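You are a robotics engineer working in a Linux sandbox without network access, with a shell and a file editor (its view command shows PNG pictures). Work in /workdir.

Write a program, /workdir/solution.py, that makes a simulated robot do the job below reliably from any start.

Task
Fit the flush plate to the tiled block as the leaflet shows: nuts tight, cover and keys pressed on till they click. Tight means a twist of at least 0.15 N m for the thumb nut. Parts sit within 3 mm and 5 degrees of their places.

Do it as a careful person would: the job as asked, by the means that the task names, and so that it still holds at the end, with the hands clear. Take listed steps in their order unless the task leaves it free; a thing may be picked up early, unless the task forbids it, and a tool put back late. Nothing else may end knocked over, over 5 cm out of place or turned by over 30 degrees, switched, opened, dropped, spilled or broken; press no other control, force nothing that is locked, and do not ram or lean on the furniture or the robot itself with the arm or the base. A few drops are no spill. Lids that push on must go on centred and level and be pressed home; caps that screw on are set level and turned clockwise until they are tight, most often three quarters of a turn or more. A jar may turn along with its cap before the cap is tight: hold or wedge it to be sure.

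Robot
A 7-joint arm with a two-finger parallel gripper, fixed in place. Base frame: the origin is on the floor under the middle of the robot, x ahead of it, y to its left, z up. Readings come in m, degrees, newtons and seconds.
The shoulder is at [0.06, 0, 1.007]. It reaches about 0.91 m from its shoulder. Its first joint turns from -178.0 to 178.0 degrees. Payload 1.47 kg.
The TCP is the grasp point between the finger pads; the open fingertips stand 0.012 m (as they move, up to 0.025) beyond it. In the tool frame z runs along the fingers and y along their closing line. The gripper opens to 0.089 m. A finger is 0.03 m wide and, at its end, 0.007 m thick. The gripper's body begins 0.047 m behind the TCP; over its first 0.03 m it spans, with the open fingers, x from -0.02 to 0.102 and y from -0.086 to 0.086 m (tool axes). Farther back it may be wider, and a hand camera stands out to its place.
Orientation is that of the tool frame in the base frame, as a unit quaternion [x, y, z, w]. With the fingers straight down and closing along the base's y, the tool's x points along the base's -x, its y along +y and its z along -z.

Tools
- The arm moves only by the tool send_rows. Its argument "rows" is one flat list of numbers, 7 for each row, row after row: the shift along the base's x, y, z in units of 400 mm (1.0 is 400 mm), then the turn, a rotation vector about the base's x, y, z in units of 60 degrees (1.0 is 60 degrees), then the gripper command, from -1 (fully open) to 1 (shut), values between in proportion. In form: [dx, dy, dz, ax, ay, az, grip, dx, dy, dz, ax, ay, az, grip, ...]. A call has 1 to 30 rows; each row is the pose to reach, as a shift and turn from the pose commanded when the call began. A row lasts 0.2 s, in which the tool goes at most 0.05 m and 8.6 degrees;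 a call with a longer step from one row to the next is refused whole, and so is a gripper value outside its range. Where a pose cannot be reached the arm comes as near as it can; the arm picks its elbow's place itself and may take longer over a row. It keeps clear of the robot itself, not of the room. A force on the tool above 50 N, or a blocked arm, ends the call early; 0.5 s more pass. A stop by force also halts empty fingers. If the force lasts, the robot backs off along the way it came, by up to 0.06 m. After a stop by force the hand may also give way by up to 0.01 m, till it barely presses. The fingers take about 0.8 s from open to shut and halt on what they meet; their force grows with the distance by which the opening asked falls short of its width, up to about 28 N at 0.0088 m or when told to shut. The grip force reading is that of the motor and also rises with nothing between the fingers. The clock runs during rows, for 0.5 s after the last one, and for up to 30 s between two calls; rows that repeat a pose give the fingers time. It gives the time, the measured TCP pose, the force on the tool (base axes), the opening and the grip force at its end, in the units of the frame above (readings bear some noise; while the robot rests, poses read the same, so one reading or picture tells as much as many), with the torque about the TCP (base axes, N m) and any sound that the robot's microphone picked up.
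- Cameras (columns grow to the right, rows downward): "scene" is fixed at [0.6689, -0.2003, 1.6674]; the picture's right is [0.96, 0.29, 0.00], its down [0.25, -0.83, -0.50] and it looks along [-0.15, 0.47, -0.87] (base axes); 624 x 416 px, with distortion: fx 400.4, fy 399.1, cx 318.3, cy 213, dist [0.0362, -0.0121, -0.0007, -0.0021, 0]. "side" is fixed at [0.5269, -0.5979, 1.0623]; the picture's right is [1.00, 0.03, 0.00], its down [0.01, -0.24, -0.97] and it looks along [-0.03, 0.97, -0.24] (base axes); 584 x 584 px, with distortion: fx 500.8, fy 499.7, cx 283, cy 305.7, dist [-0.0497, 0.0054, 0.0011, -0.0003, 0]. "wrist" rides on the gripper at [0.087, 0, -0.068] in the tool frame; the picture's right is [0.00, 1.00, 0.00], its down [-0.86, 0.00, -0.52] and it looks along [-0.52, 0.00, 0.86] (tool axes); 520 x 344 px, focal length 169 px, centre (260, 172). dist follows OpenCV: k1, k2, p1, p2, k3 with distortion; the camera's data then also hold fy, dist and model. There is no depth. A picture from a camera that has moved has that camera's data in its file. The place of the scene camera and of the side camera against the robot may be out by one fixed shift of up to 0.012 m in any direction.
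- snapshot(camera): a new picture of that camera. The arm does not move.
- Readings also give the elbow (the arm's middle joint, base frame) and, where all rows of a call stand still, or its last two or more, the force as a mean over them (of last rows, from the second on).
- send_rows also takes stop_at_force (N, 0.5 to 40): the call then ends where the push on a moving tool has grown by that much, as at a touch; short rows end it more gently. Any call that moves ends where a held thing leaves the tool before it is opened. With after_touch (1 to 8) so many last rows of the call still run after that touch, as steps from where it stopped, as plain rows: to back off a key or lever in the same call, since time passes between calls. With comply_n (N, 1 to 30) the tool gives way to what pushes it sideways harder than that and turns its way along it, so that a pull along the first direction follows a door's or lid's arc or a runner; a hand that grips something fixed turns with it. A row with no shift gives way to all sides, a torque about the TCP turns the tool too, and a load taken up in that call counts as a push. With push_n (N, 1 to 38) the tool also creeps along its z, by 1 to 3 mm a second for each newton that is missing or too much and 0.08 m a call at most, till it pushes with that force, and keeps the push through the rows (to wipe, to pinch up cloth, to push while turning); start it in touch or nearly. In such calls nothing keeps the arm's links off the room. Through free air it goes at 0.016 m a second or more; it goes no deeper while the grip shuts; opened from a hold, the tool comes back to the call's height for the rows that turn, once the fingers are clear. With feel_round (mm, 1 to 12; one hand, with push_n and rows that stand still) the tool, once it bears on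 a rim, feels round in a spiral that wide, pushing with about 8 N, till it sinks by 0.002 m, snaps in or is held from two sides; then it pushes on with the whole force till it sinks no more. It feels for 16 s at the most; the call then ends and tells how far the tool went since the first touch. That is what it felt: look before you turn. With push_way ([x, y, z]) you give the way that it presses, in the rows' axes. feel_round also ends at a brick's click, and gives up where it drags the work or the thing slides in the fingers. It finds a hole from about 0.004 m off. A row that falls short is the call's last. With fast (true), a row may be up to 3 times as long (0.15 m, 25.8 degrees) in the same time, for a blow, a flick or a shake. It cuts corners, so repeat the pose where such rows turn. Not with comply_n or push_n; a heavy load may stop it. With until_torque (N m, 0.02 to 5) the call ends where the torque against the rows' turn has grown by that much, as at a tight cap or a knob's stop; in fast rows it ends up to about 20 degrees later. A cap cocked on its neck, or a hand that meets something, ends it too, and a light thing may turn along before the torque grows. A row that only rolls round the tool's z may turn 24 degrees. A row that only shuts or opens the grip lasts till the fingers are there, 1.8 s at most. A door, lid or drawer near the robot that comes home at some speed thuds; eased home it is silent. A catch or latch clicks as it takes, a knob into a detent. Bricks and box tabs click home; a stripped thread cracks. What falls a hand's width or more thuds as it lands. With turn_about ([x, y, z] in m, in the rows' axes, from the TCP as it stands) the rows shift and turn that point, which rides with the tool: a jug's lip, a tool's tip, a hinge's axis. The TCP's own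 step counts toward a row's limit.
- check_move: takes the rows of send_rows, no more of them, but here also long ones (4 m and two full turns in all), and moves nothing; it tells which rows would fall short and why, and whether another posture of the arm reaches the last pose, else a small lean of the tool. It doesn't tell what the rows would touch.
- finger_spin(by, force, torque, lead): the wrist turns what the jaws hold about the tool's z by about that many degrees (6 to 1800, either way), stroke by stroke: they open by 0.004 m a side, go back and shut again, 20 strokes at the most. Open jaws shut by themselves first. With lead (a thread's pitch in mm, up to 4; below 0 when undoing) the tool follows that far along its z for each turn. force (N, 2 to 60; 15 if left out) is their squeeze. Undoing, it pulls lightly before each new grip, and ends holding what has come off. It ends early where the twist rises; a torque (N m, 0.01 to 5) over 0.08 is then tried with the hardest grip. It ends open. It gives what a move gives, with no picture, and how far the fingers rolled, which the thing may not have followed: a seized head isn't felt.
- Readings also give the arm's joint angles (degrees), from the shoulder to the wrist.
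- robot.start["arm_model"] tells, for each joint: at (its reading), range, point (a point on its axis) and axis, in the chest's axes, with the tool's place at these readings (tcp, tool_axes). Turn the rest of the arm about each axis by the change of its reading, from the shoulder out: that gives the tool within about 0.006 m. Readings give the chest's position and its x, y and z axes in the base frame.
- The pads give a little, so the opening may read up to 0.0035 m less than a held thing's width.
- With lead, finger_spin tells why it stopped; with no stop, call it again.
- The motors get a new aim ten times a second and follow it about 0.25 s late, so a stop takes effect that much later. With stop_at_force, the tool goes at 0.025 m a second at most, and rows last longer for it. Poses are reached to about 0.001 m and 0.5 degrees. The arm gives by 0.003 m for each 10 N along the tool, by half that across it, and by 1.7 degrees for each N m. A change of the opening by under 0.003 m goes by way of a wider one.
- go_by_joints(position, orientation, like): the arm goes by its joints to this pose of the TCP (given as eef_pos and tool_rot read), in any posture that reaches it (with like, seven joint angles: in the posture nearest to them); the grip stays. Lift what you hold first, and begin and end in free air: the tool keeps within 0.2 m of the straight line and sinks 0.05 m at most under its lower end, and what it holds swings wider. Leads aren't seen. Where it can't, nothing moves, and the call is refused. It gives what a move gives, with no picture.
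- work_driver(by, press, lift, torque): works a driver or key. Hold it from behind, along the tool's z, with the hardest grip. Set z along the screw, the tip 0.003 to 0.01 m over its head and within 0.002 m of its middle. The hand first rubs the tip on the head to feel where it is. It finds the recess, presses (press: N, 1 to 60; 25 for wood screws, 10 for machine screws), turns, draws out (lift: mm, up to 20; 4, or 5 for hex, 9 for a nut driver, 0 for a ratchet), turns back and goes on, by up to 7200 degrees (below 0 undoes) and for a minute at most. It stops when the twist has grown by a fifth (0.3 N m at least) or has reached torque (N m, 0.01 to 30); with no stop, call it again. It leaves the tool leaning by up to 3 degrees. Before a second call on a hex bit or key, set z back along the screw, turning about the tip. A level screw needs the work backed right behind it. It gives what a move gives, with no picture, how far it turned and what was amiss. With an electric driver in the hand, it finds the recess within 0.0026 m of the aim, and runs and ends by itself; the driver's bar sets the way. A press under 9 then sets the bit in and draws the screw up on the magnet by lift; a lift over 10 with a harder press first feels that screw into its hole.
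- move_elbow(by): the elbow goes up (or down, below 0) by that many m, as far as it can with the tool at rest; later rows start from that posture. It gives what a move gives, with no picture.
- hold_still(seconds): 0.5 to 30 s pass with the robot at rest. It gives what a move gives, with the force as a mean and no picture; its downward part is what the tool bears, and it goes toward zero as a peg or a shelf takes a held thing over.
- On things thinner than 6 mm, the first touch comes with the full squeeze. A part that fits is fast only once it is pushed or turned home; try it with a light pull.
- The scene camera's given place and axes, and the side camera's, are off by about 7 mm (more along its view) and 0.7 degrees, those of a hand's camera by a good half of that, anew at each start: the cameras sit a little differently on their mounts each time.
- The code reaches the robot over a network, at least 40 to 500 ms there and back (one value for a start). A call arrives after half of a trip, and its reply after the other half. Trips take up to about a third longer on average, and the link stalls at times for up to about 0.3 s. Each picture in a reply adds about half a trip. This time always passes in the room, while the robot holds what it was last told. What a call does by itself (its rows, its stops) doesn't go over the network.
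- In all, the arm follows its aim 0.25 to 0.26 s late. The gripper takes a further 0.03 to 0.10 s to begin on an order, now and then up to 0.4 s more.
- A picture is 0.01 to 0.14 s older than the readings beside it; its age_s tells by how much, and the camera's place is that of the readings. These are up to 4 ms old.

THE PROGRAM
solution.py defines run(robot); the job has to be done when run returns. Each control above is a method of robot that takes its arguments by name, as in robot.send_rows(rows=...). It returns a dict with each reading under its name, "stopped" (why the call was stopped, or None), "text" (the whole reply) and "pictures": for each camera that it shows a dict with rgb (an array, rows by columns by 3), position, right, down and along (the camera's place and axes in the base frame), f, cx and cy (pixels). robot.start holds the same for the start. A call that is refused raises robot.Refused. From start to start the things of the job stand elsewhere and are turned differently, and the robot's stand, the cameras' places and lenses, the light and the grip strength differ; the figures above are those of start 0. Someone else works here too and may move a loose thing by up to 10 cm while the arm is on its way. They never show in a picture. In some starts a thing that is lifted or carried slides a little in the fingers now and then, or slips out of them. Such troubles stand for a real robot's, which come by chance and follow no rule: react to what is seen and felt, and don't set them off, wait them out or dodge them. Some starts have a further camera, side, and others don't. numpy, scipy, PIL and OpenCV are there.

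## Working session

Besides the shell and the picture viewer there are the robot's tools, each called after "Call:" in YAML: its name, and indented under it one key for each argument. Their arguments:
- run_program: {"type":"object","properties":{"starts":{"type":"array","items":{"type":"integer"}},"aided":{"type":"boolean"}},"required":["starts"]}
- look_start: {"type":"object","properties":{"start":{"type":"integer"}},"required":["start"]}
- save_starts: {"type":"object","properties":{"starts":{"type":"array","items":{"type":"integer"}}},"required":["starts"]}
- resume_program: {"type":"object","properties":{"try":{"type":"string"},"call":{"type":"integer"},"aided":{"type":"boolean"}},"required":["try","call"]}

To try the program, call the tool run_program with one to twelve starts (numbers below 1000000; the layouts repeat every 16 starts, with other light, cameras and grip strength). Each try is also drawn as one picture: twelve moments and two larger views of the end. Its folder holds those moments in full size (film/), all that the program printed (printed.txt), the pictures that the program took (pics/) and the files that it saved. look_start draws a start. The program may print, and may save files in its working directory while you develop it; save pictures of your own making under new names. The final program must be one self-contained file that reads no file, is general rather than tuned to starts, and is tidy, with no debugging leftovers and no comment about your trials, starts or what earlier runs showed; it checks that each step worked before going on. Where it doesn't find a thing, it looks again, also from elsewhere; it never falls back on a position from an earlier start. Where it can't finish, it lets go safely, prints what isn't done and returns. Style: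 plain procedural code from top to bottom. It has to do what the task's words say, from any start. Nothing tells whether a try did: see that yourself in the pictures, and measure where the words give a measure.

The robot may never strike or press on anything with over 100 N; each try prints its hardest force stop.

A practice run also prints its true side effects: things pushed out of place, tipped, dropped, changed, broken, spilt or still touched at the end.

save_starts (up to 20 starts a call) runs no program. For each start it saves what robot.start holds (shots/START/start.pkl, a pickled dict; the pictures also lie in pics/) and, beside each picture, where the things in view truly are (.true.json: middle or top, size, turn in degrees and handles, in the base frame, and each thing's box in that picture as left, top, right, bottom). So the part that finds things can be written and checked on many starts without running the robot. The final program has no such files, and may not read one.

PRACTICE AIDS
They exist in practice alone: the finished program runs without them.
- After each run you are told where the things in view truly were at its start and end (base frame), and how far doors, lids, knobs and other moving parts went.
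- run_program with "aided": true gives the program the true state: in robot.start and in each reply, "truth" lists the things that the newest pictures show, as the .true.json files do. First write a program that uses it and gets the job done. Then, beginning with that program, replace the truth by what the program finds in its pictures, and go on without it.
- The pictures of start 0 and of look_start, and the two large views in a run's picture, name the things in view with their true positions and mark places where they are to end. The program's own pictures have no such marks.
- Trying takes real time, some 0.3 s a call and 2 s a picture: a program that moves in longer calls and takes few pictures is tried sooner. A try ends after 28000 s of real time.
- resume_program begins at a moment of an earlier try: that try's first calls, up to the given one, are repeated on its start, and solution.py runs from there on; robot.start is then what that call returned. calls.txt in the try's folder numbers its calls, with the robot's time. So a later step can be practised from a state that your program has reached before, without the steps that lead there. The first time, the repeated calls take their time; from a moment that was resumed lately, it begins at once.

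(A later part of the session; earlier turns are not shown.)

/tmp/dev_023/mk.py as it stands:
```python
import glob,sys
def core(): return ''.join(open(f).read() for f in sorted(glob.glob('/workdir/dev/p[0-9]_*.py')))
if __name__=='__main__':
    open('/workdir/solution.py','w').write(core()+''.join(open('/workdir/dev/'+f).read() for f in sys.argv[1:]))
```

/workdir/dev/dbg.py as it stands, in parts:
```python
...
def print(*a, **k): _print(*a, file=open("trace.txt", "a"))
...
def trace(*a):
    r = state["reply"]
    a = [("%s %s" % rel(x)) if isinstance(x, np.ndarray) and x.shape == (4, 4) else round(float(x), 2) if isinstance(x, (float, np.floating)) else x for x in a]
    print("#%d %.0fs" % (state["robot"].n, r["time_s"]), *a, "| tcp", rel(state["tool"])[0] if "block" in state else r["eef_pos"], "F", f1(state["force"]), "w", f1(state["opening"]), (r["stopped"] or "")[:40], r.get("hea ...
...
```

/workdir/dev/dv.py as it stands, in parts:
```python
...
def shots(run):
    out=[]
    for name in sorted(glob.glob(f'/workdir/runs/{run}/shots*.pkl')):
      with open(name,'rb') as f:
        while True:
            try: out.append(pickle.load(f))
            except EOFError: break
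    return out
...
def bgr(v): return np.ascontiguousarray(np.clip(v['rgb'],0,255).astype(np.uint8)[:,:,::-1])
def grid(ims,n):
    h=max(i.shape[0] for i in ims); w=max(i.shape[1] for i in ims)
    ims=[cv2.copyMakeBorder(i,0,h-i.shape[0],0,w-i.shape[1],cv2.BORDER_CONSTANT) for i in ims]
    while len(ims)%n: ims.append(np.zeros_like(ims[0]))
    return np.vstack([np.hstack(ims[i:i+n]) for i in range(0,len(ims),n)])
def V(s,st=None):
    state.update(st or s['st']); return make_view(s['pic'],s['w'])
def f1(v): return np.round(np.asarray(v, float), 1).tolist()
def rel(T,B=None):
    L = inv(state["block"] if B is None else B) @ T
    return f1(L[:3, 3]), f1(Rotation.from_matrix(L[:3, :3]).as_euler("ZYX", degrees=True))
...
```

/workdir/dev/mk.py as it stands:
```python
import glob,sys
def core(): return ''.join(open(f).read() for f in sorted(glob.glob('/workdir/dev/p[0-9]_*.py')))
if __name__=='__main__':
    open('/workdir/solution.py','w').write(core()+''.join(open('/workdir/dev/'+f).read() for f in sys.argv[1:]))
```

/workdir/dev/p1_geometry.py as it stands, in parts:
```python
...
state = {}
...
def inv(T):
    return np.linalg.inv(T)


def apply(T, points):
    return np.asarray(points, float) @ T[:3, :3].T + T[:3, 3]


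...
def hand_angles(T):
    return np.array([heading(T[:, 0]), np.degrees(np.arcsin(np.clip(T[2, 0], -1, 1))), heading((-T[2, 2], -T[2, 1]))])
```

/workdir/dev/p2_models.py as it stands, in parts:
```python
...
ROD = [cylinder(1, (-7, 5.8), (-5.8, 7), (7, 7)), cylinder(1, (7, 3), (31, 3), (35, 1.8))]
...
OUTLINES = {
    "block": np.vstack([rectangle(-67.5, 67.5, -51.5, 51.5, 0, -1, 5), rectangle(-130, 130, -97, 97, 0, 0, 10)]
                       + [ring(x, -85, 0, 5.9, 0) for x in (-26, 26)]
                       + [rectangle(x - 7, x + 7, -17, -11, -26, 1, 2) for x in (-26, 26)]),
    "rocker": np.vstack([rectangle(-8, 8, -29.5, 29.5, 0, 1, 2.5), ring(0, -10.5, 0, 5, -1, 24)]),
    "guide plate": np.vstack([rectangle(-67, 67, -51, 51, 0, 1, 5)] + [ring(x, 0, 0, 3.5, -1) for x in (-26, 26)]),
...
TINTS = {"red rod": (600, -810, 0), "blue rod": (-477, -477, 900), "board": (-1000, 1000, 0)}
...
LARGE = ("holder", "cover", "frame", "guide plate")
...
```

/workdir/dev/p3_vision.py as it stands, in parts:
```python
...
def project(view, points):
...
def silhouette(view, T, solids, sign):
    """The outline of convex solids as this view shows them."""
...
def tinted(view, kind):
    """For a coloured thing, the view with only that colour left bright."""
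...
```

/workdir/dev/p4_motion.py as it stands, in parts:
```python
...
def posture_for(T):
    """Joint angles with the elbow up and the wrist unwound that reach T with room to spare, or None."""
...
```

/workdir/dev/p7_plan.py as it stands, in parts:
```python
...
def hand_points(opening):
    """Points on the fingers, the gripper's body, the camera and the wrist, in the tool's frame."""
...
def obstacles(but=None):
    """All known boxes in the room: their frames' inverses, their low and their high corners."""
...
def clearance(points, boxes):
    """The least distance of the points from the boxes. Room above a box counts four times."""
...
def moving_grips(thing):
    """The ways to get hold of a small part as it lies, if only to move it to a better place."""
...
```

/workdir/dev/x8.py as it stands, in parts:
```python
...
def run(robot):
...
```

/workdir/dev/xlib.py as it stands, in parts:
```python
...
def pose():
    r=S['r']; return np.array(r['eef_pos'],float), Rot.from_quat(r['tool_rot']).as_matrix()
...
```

Call:
run_program:
  starts: [72]
  aided: true

```text
start 72: the program ran to its end; ended at 502 s after 223 calls; force stops 0; side effects: none; picture: runs/027_start72/film.png
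truly, at the start (base frame, m): rocker middle [0.373, 0.231, 0.748], turned 99.0 degrees; push rod middle [0.608, -0.001, 0.747], turned 66.0 degrees; rocker middle [0.401, 0.39, 0.754], turned 170.0 degrees; push rod middle [0.442, -0.248, 0.753], turned 151.0 degrees; guide plate middle [0.41, 0.522, 0.754], turned -89.0 degrees; mounting frame middle [0.554, 0.465, 0.753], turned -89.0 degrees; thumb nut middle [0.582, -0.353, 0.745], turned -10.0 degrees; thumb nut middle [0.451, -0.378, 0.745], turned 65.0 degrees; cover plate middle [0.575, -0.151, 0.758], turned -90.0 degrees; large flush key middle [0.384, 0.155, 0.748], turned 170.0 degrees; small flush key middle [0.39, 0.038, 0.748], turned -164.0 degrees; tiled block middle [0.54, 0.145, 0.769], turned -90.0 degrees; key board middle [0.515, -0.151, 0.758], turned -90.0 degrees; rocker board middle [0.492, 0.465, 0.744], turned -89.0 degrees
truly, at the end (base frame, m): rocker middle [0.373, 0.231, 0.748], turned 99.0 degrees; push rod middle [0.612, 0.008, 0.747], turned 93.0 degrees; rocker middle [0.401, 0.39, 0.754], turned 170.0 degrees; push rod middle [0.47, -0.216, 0.769], turned 58.0 degrees; guide plate middle [0.41, 0.522, 0.754], turned -89.0 degrees; mounting frame middle [0.554, 0.465, 0.753], turned -89.0 degrees; thumb nut middle [0.582, -0.353, 0.745], turned -10.0 degrees; thumb nut middle [0.451, -0.378, 0.745], turned 65.0 degrees; cover plate middle [0.575, -0.151, 0.758], turned -90.0 degrees; large flush key middle [0.384, 0.155, 0.748], turned 170.0 degrees; small flush key middle [0.39, 0.038, 0.748], turned -164.0 degrees; key board middle [0.515, -0.151, 0.758], turned -90.0 degrees; blue pyjama top middle [0.724, -0.399, 0.769], its own corners (two of the hem, then the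 upper outer ends) [[0.772, -0.419, 0.742], [0.706, -0.414, 0.741], [0.638, -0.42, 0.741], [0.789, -0.362, 0.741]], the middle of its top edge [0.669, -0.385, 0.762], 20% lying open; tiled block middle [0.54, 0.145, 0.769], turned -90.0 degrees
FAIL 0/1 0/1 2/3 FAIL
```

```bash
cd /workdir/dev; cat > tq.sh <<'E'
#!/bin/bash
# tq.sh run pattern n : compact trace, without tool readings
sed -n "/$2/,\$p" /workdir/runs/$1/trace.txt | grep -v "${5:-fallen?\|upright?}" | head -${3:-20} | sed 's/ | tcp.*\] w / w/; s/\.0\([],]\)/\1/g; s/, /,/g; s/the arm did not get where it was sent//; s/ [0-9]*s / /; s/ z \[.*//' | cut -c1-${4:-170}
E
chmod +x tq.sh; ./tq.sh 027_start72 "STEP 0" 100
```

```text
#20 STEP 0 red rod 0 w88.8  
#22 locate red rod [139.2,57.3,-39] [-29.2,0,-0] 3 0.77 w88.8  
#24 refit red rod [139,57.1,-39.3] [-28.9,-0,-0] 0.79 0.89 True w88.8  
   truth push rod [145.8,68.4,-38.1] yaw 156.1 tilt 91
#24 TROUBLE there is no way to grip the red rod w88.8  
   truth push rod [145.8,68.4,-38.1] yaw 156.1 tilt 91
   truth push rod [393.2,-97,-32.1] yaw -118.9 tilt 91
#29 locate red rod [139.1,57.3,-39] [-29.4,0,0] 3 0.64 w88.8  
#31 refit red rod [138.8,56.7,-39.4] [-28.6,-0,-0] 0.76 0.8 True w88.8  
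   truth push rod [145.8,68.5,-38] yaw 156.1 tilt 91
#31 TROUBLE there is no way to grip the red rod w88.8  
   truth push rod [145.8,68.5,-38] yaw 156.1 tilt 91
   truth push rod [393.2,-97,-32] yaw -118.9 tilt 91
#36 locate red rod [138,57.2,-39] [-29.8,0,0] 2 0.59 w88.8  
#38 refit red rod [137.7,57.4,-41.4] [-30.2,0,2.9] 0.72 0.84 True w88.8  
   truth push rod [145.7,68.5,-38] yaw 156.1 tilt 91
#38 TROUBLE there is no way to grip the red rod w88.8  
   truth push rod [145.7,68.5,-38] yaw 156.1 tilt 91
   truth push rod [393.1,-97,-32] yaw -118.9 tilt 91
#38 STEPFAIL 0 thrice: there is no way to grip the red rod w88.8  
#38 STEP 1 blue rod 0 w88.8  
#40 locate blue rod [381.7,-89.5,-33.1] [-118.5,0,0] 2 0.61 w88.8  
#44 refit blue rod [381,-90.4,-33.5] [-116.9,-0.1,7.3] 0.65 0.86 True w88.8  
   truth push rod [393.1,-97,-32.1] yaw -118.9 tilt 91
#47 refit blue rod [381.4,-90.2,-32.4] [-119.6,-0,-0.8] 0.72 0.88 True w13.9  
   truth push rod [393.1,-97,-32] yaw -118.9 tilt 91
#47 plan False 35.71 6 4 [150.4,0,-0] [0,35,-1.5] [226,-123.5,-31.2] [167.4,0,0] w13.9  
#50 down [411.9,-107.5,-9.2] [150.4,0,180] w13.9  
#54 set down [226,-123.1,-32.8] [167.3,-0.1,0] w6.0 stopped in row 7: the force on the tool  
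#59 locate blue rod [226.7,-121.7,-31.3] [167.6,0,-0] 2 0.76 w88.2  
#61 refit blue rod [226.3,-122.7,-33.8] [167,0,4.9] 0.65 0.65 True w88.2  
   truth push rod [223.2,-136.4,-32.1] yaw 167.1 tilt 91
#65 refit blue rod [226.6,-122.8,-33.4] [166.6,0,-0.1] 0.72 0.89 True w25.4  
   truth push rod [223.2,-136.4,-32.1] yaw 167.1 tilt 91
#65 plan True 16.53 14 6 [76.6,-18,-0] [-0,1.7,-0.9] [26,0,23] [-80.9,-0,-90] w25.4  
#69 down [228,-117,-10.2] [76.6,18,180] w25.4  
#72 LEAVE stand [139.8,4,26] [29.8,0.1,-40.3] w13.7  
#74 STEP 2 blue rod 0 w26.3  
#78 locate blue rod [137.8,-86.3,-39.1] [-3.7,0,0] 2 0.42 w88.9  
#80 locate blue rod [137.7,-86.1,-39.2] [-3.6,-0,0] 2 0.88 w88.9  
#82 refit blue rod [137.5,-86.5,-40.1] [-3.8,-0,-1.4] 0.84 0.81 True w88.9  
   truth push rod [139,-72.6,-38.2] yaw 175.1 tilt 91
#85 plan False 46.01 16 6 [161.2,0,-0] [15.9,-3.6,2.6] [226,-123.5,-31.2] [-147.6,0,0] w28.4  
#89 down [153.1,-91.1,-11.5] [161.2,0,180] w28.4  
#93 set down [225.9,-122.5,-33.1] [-147.8,-0.1,-0.2] w14.3 stopped in row 6: the force on the tool  
#98 locate blue rod [226.3,-122.4,-33.2] [-160.3,0,0] 1 0.62 w88.7  
#100 refit blue rod [226,-123.3,-35.2] [-159.6,0,-1.1] 0.7 0.67 True w88.7  
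   truth push rod [231.2,-135.3,-32.1] yaw 20.1 tilt 91
#102 refit blue rod [226.5,-122.9,-33.9] [-158.4,0,0.5] 0.62 0.84 True w26.4  
   truth push rod [231.2,-135.4,-32.2] yaw 20.1 tilt 91
#102 plan True 16.67 14 6 [111.6,-18,-0] [-0,1.7,-0.9] [26,0,23] [-80.9,-0,-90] w26.4  
#105 down [224.3,-117.3,-10.2] [111.6,18,180] w26.4  
#108 LEAVE gap [153.9,54.3,-15.6] [-160.6,-0.1,-7.1] w13.2  
#110 STEP 3 blue rod 0 w25.7  
#112 locate blue rod [150.9,37.2,-39.1] [149.9,0,0] 1 0.38 w88.5  
#114 refit blue rod [150.8,37,-39.7] [148.9,-0,-0.9] 0.71 0.65 True w88.5  
   truth push rod [143.8,24.4,-38.2] yaw 156.1 tilt 91
#116 refit blue rod [150.8,36.9,-39.9] [149,-0,-0.4] 0.73 0.8 True w30.2  
   truth push rod [143.8,24.4,-38.2] yaw 156.1 tilt 91
#116 plan False 45.7 18 6 [-1,18,-0] [-13.3,-7.1,4.2] [226,-123.5,-31.2] [-147.6,0,0] w30.2  
#120 down [158.2,36.3,-11] [-1,-18,180] w30.2  
#124 set down [226.3,-123.9,-33.5] [-147.8,0,0.2] w14.3 stopped in row 6: the force on the tool  
#129 locate blue rod None 0 0.49 w88.7  
#135 fallen [223.3,-129.2,-36.3] [-124.5,-27,1.3] w88.7  
   truth push rod [136.7,72.4,-38.2] yaw -176.9 tilt 91
   truth push rod [234.2,-136.3,-32.2] yaw -77.9 tilt 91
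#137 locate blue rod [225.5,-123.9,-33.1] [90.1,0,90] 1 0.54 w88.7  
#139 refit blue rod [223.7,-126.9,-31.2] [90.5,4.7,94.7] 0.56 0.52 True w88.7  
   truth push rod [234.2,-136.3,-32.2] yaw -77.9 tilt 91
#141 refit blue rod [223.3,-128.5,-33.4] [90.7,6.3,95.7] 0.48 0.48 True w18.8  
   truth push rod [234.2,-136.3,-32.2] yaw -77.9 tilt 91
#141 plan False 32.19 7 6 [-0,-0,-0] [0.3,26.4,-0.1] [306,-103.5,-29.3] [-113,6.3,30] w18.8  
#145 down [225.8,-125.3,17.7] [0,0,180] w18.8  
#146 TROUBLE the fingers did not close on the blue rod w0.3  
   truth push rod [136.7,72.4,-38.2] yaw -176.9 tilt 91
   truth push rod [234.2,-136.3,-32.2] yaw -77.9 tilt 91
#151 locate blue rod [223.2,-128.2,-33.1] [90.7,6.2,95.8] 3 0.86 w89.0  
#153 refit blue rod [222.4,-128.8,-35.1] [89.6,2.8,113.1] 0.58 0.58 True w89.0  
   truth push rod [234.2,-136.3,-32.2] yaw -77.9 tilt 91
#153 TROUBLE there is no way to grip the blue rod w89.0  
   truth push rod [136.7,72.5,-38.2] yaw -176.9 tilt 91
   truth push rod [234.2,-136.3,-32.2] yaw -77.9 tilt 91
#158 locate blue rod None 0 0.61 w89.0  
#162 fallen [246.8,-142.5,-39.7] [50.6,0.1,9.6] w89.0  
   truth push rod [136.7,72.5,-38.2] yaw -176.9 tilt 91
   truth push rod [234.2,-136.3,-32.2] yaw -77.9 tilt 91
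#164 locate blue rod [223.3,-128.1,-33.1] [-127.8,0,0] 2 0.6 w89.0  
#166 refit blue rod [223,-128.3,-33.8] [-125.1,0.1,-1.6] 0.68 0.79 True w89.0  
   truth push rod [234.2,-136.3,-32.2] yaw -77.9 tilt 91
#168 refit blue rod [223,-128.4,-33.6] [-124.6,-0,-0.9] 0.7 0.74 True w25.7  
   truth push rod [234.2,-136.3,-32.2] yaw -77.9 tilt 91
#168 plan True 17.08 14 6 [145.4,-18,-0] [-0,1.7,-0.9] [26,0,23] [-80.9,-0,-90] w25.7  
#172 down [218,-125,-10.2] [145.4,18,180] w25.7  
#179 LEAVE holder [360.4,-68.2,20.7] [-122.5,-0.1,-89.8] w13.5  
#181 STEP 4 blue rod 0 w26.4  
#184 locate blue rod [361.1,-68.3,-3] [90.1,0,90] 2 0.39 w88.7  
#186 refit blue rod [361.2,-68.3,-3.1] [90.1,0.3,88.7] 0.67 0.53 True w88.7  
   truth push rod [361.1,-69,-16.2] yaw 148.1 tilt 0
#188 refit blue rod [361.1,-68.7,-3.6] [90.1,2.5,88.2] 0.7 0.75 True w18.1  
   truth push rod [361.1,-69,-16.2] yaw 148.1 tilt 0
```

```bash
cd /workdir/dev; cat t22.py; cat > t30.py <<'E'
from dv import *
S={s['n']:s for s in shots('027_start72')}
s=S[24]; state.update(s['st'])
for t in state['things']: print(t['kind'],rel(t['pose']))
th=[t for t in state['things'] if t['kind']=='red rod'][0]
th['pose']=state['block']@pose(139,57.1,-39,-28.9)
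g=moving_grips(th); print(len(g)); boxes=obstacles(th)
r=[]
for x in g:
    T=th['pose']@x['pose']; r.append((clearance(apply(T,hand_points(x['width']+5)),boxes),x['cost'],x['width'],f1(hand_angles(inv(state['block'])@T)),f1(apply(inv(state['block'])@T,(0,0,25))),posture_for(T) is not None))
r.sort(key=lambda a:-a[0])
for a in r[:12]: print(*[round(float(v),1) if isinstance(v,float) else v for v in a])
E
python3 t30.py; python3 t22.py 5 027_start72:129 027_start72:137 027_start72:139 027_start72:98 027_start72:184 027_start72:22
```

```text
# t22 run:n ... : crops with the boxes of all things drawn
from dv import *
ims=[]
for a in sys.argv[2:]:
    run,n=a.split(':'); s=min(shots(run),key=lambda s:abs(s['n']-int(n))); v=V(s); k=float(sys.argv[1])
    im=up(bgr(v),k)
    for t in state['things']:
        if t['pose'] is None: continue
        T=v['tool']@state['held'][1] if state['held'] and state['held'][0]['kind']==t['kind'] and gap(state['held'][0]['pose'],t['pose'])[0]<.01 else t['pose']
        draw(im,v,T,silhouette(v,T,ROD,1) if 'rod' in t['kind'] else OUTLINES[t['kind']],k,(0,255,255))
    cv2.putText(im,'%s %d %s'%(run[-2:],s['n'],s['tag']),(3,16),0,.6,(0,255,255),1); ims.append(im)
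cv2.imwrite('/tmp/a.png',grid(ims,min(len(ims),int(2100/ims[0].shape[1]))))
board ([-319.4, -48.5, -36.9], [0.6, 0.0, 0.0])
board ([296.0, -23.5, -36.9], [0.0, 0.0, 0.0])
holder ([381.3, -68.8, -10.0], [0.1, 0.0, 0.0])
rocker ([-85.7, -166.4, -30.0], [-171.5, 0.0, 0.0])
rocker ([-244.2, -139.6, -24.1], [-99.4, 0.0, 0.0])
guide plate ([-376.8, -130.3, -35.4], [0.6, 0.0, 0.0])
frame ([-320.3, 13.4, -36.2], [0.7, 0.0, 0.0])
nut ([498.5, 43.6, -35.0], [89.6, 0.0, 0.0])
nut ([524.4, -87.7, -35.0], [89.6, 0.0, 0.0])
red rod ([139.2, 57.3, -39.0], [-29.2, 0.0, -0.0])
blue rod ([381.2, -89.0, -33.1], [-118.7, 0.0, 0.0])
cover ([296.0, 36.5, -16.1], [-0.0, 0.0, 0.0])
large key ([-9.8, -155.6, -30.0], [80.4, 0.0, 0.0])
small key ([106.8, -148.9, -29.9], [106.4, 0.0, 0.0])
6378
0.9 21.4 9 [-90.0, 0.0, -0.0] [153.0, 95.4, -39.7] False
0.8 21.3 9 [-88.9, 0.0, -0.0] [152.8, 95.5, -39.7] False
0.8 22.8 38 [180.0, 18.0, -0.0] [144.7, 68.2, -37.2] True
0.8 24.7 11 [-90.0, 0.0, -0.0] [152.0, 92.4, -39.6] False
0.8 24.6 11 [-88.9, 0.0, -0.0] [151.8, 92.4, -39.6] False
0.6 23.1 38 [-178.9, 18.0, -0.0] [145.0, 68.2, -37.2] True
0.6 19.6 39 [180.0, 18.0, -0.0] [144.3, 68.0, -38.1] True
0.3 30.2 17 [180.0, 0.0, -15.0] [150.6, 56.4, -34.5] True
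0.3 14.1 39 [180.0, 0.0, -0.0] [150.6, 67.8, -40.0] True
0.3 20.0 39 [-178.9, 18.0, -0.0] [144.6, 68.0, -38.2] True
0.3 20.7 38 [1.1, 0.0, -15.0] [145.8, 67.8, -39.4] True
0.3 19.0 41 [-13.9, 0.0, -0.0] [158.2, 64.9, -38.6] TrueTraceback (most recent call last):
  File "/workdir/dev/t22.py", line 12, in <module>
    cv2.imwrite('/tmp/a.png',grid(ims,min(len(ims),int(2100/ims[0].shape[1]))))
                             ~~~~^^^^^^^^^^^^^^^^^^^^^^^^^^^^^^^^^^^^^^^^^^^^^
  File "/workdir/dev/dv.py", line 17, in grid
    while len(ims)%n: ims.append(np.zeros_like(ims[0]))
          ~~~~~~~~^~
ZeroDivisionError: integer modulo by zero
```

View /tmp/a.png

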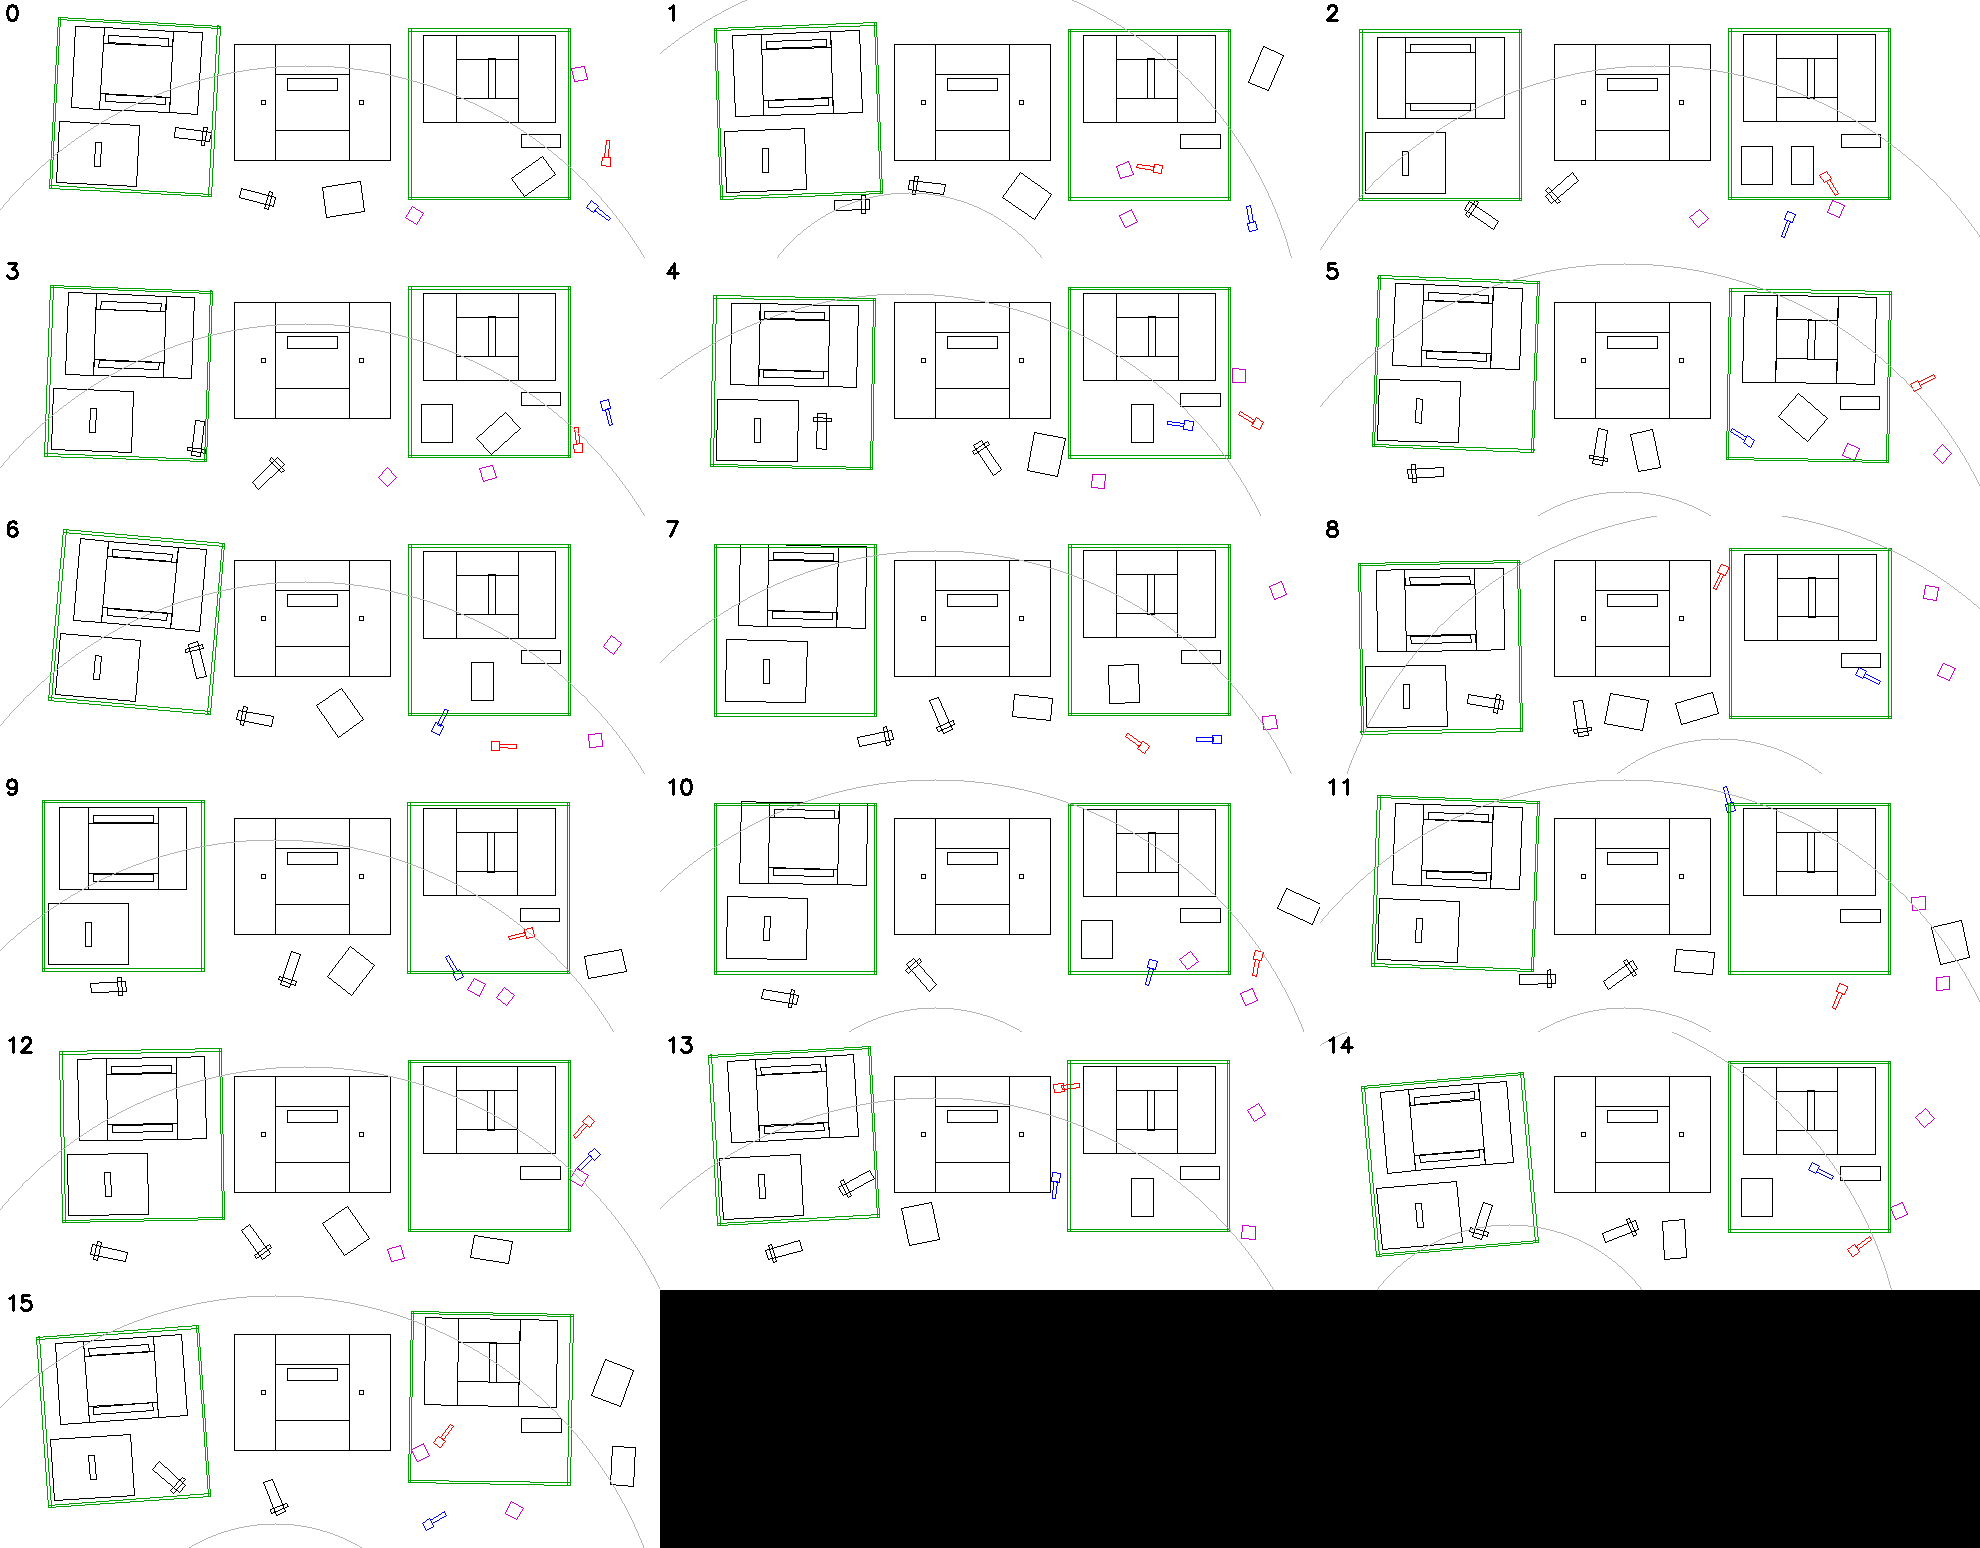

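```bash
cd /workdir/dev; cat > crop.py <<'E'
# crop.py run:n[:kind] ... : zoomed crops round the thing at work, plain and tinted, with its model
from dv import *
ims=[]; cache={}
for a in sys.argv[1:]:
    run,n,*k=a.split(':'); S=cache.setdefault(run,None) or shots(run); cache[run]=S
    s=min(S,key=lambda s:abs(s['n']-int(n))); v=V(s); kind=k[0].replace('_',' ') if k else s['tag']
    t=[t for t in state['things'] if t['kind']==kind and t['pose'] is not None]; t=([x for x in t if not x['settled']] or t)[0]; T=t['pose']
    c=project(v,apply(T,[(0,10 if 'rod' in kind else 0,0)]))[0]; R=45 if kind not in LARGE else 140; z=270/(2*R)
    M=np.array([[z,0,135-z*c[0]],[0,z,135-z*c[1]]]); col=[]
    for w in [v]+([tinted(v,kind)] if kind in TINTS else []):
        im=cv2.warpAffine(bgr(dict(rgb=w['rgb']*(1 if w is v else 3.6))),M,(270,270),flags=cv2.INTER_CUBIC)
        if w is not v or kind not in TINTS:
            for p in project(v,apply(T,(silhouette(v,T,ROD,1) if 'rod' in kind else OUTLINES[kind])[:,:3])): cv2.circle(im,tuple((M@np.r_[p,1]).round().astype(int).tolist()),0,(0,255,255),-1)
        col.append(im)
    cv2.putText(col[0],'%s %d'%(run[-2:],s['n']),(3,16),0,.6,(0,255,255),1); ims.append(np.vstack(col))
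cv2.imwrite('/tmp/a.png',grid(ims,min(len(ims),6)))
E
rm /tmp/a.png; R=027_start72; python3 crop.py $R:129 $R:137 $R:139 $R:98 $R:184 $R:168
```

```text
(no output)
```

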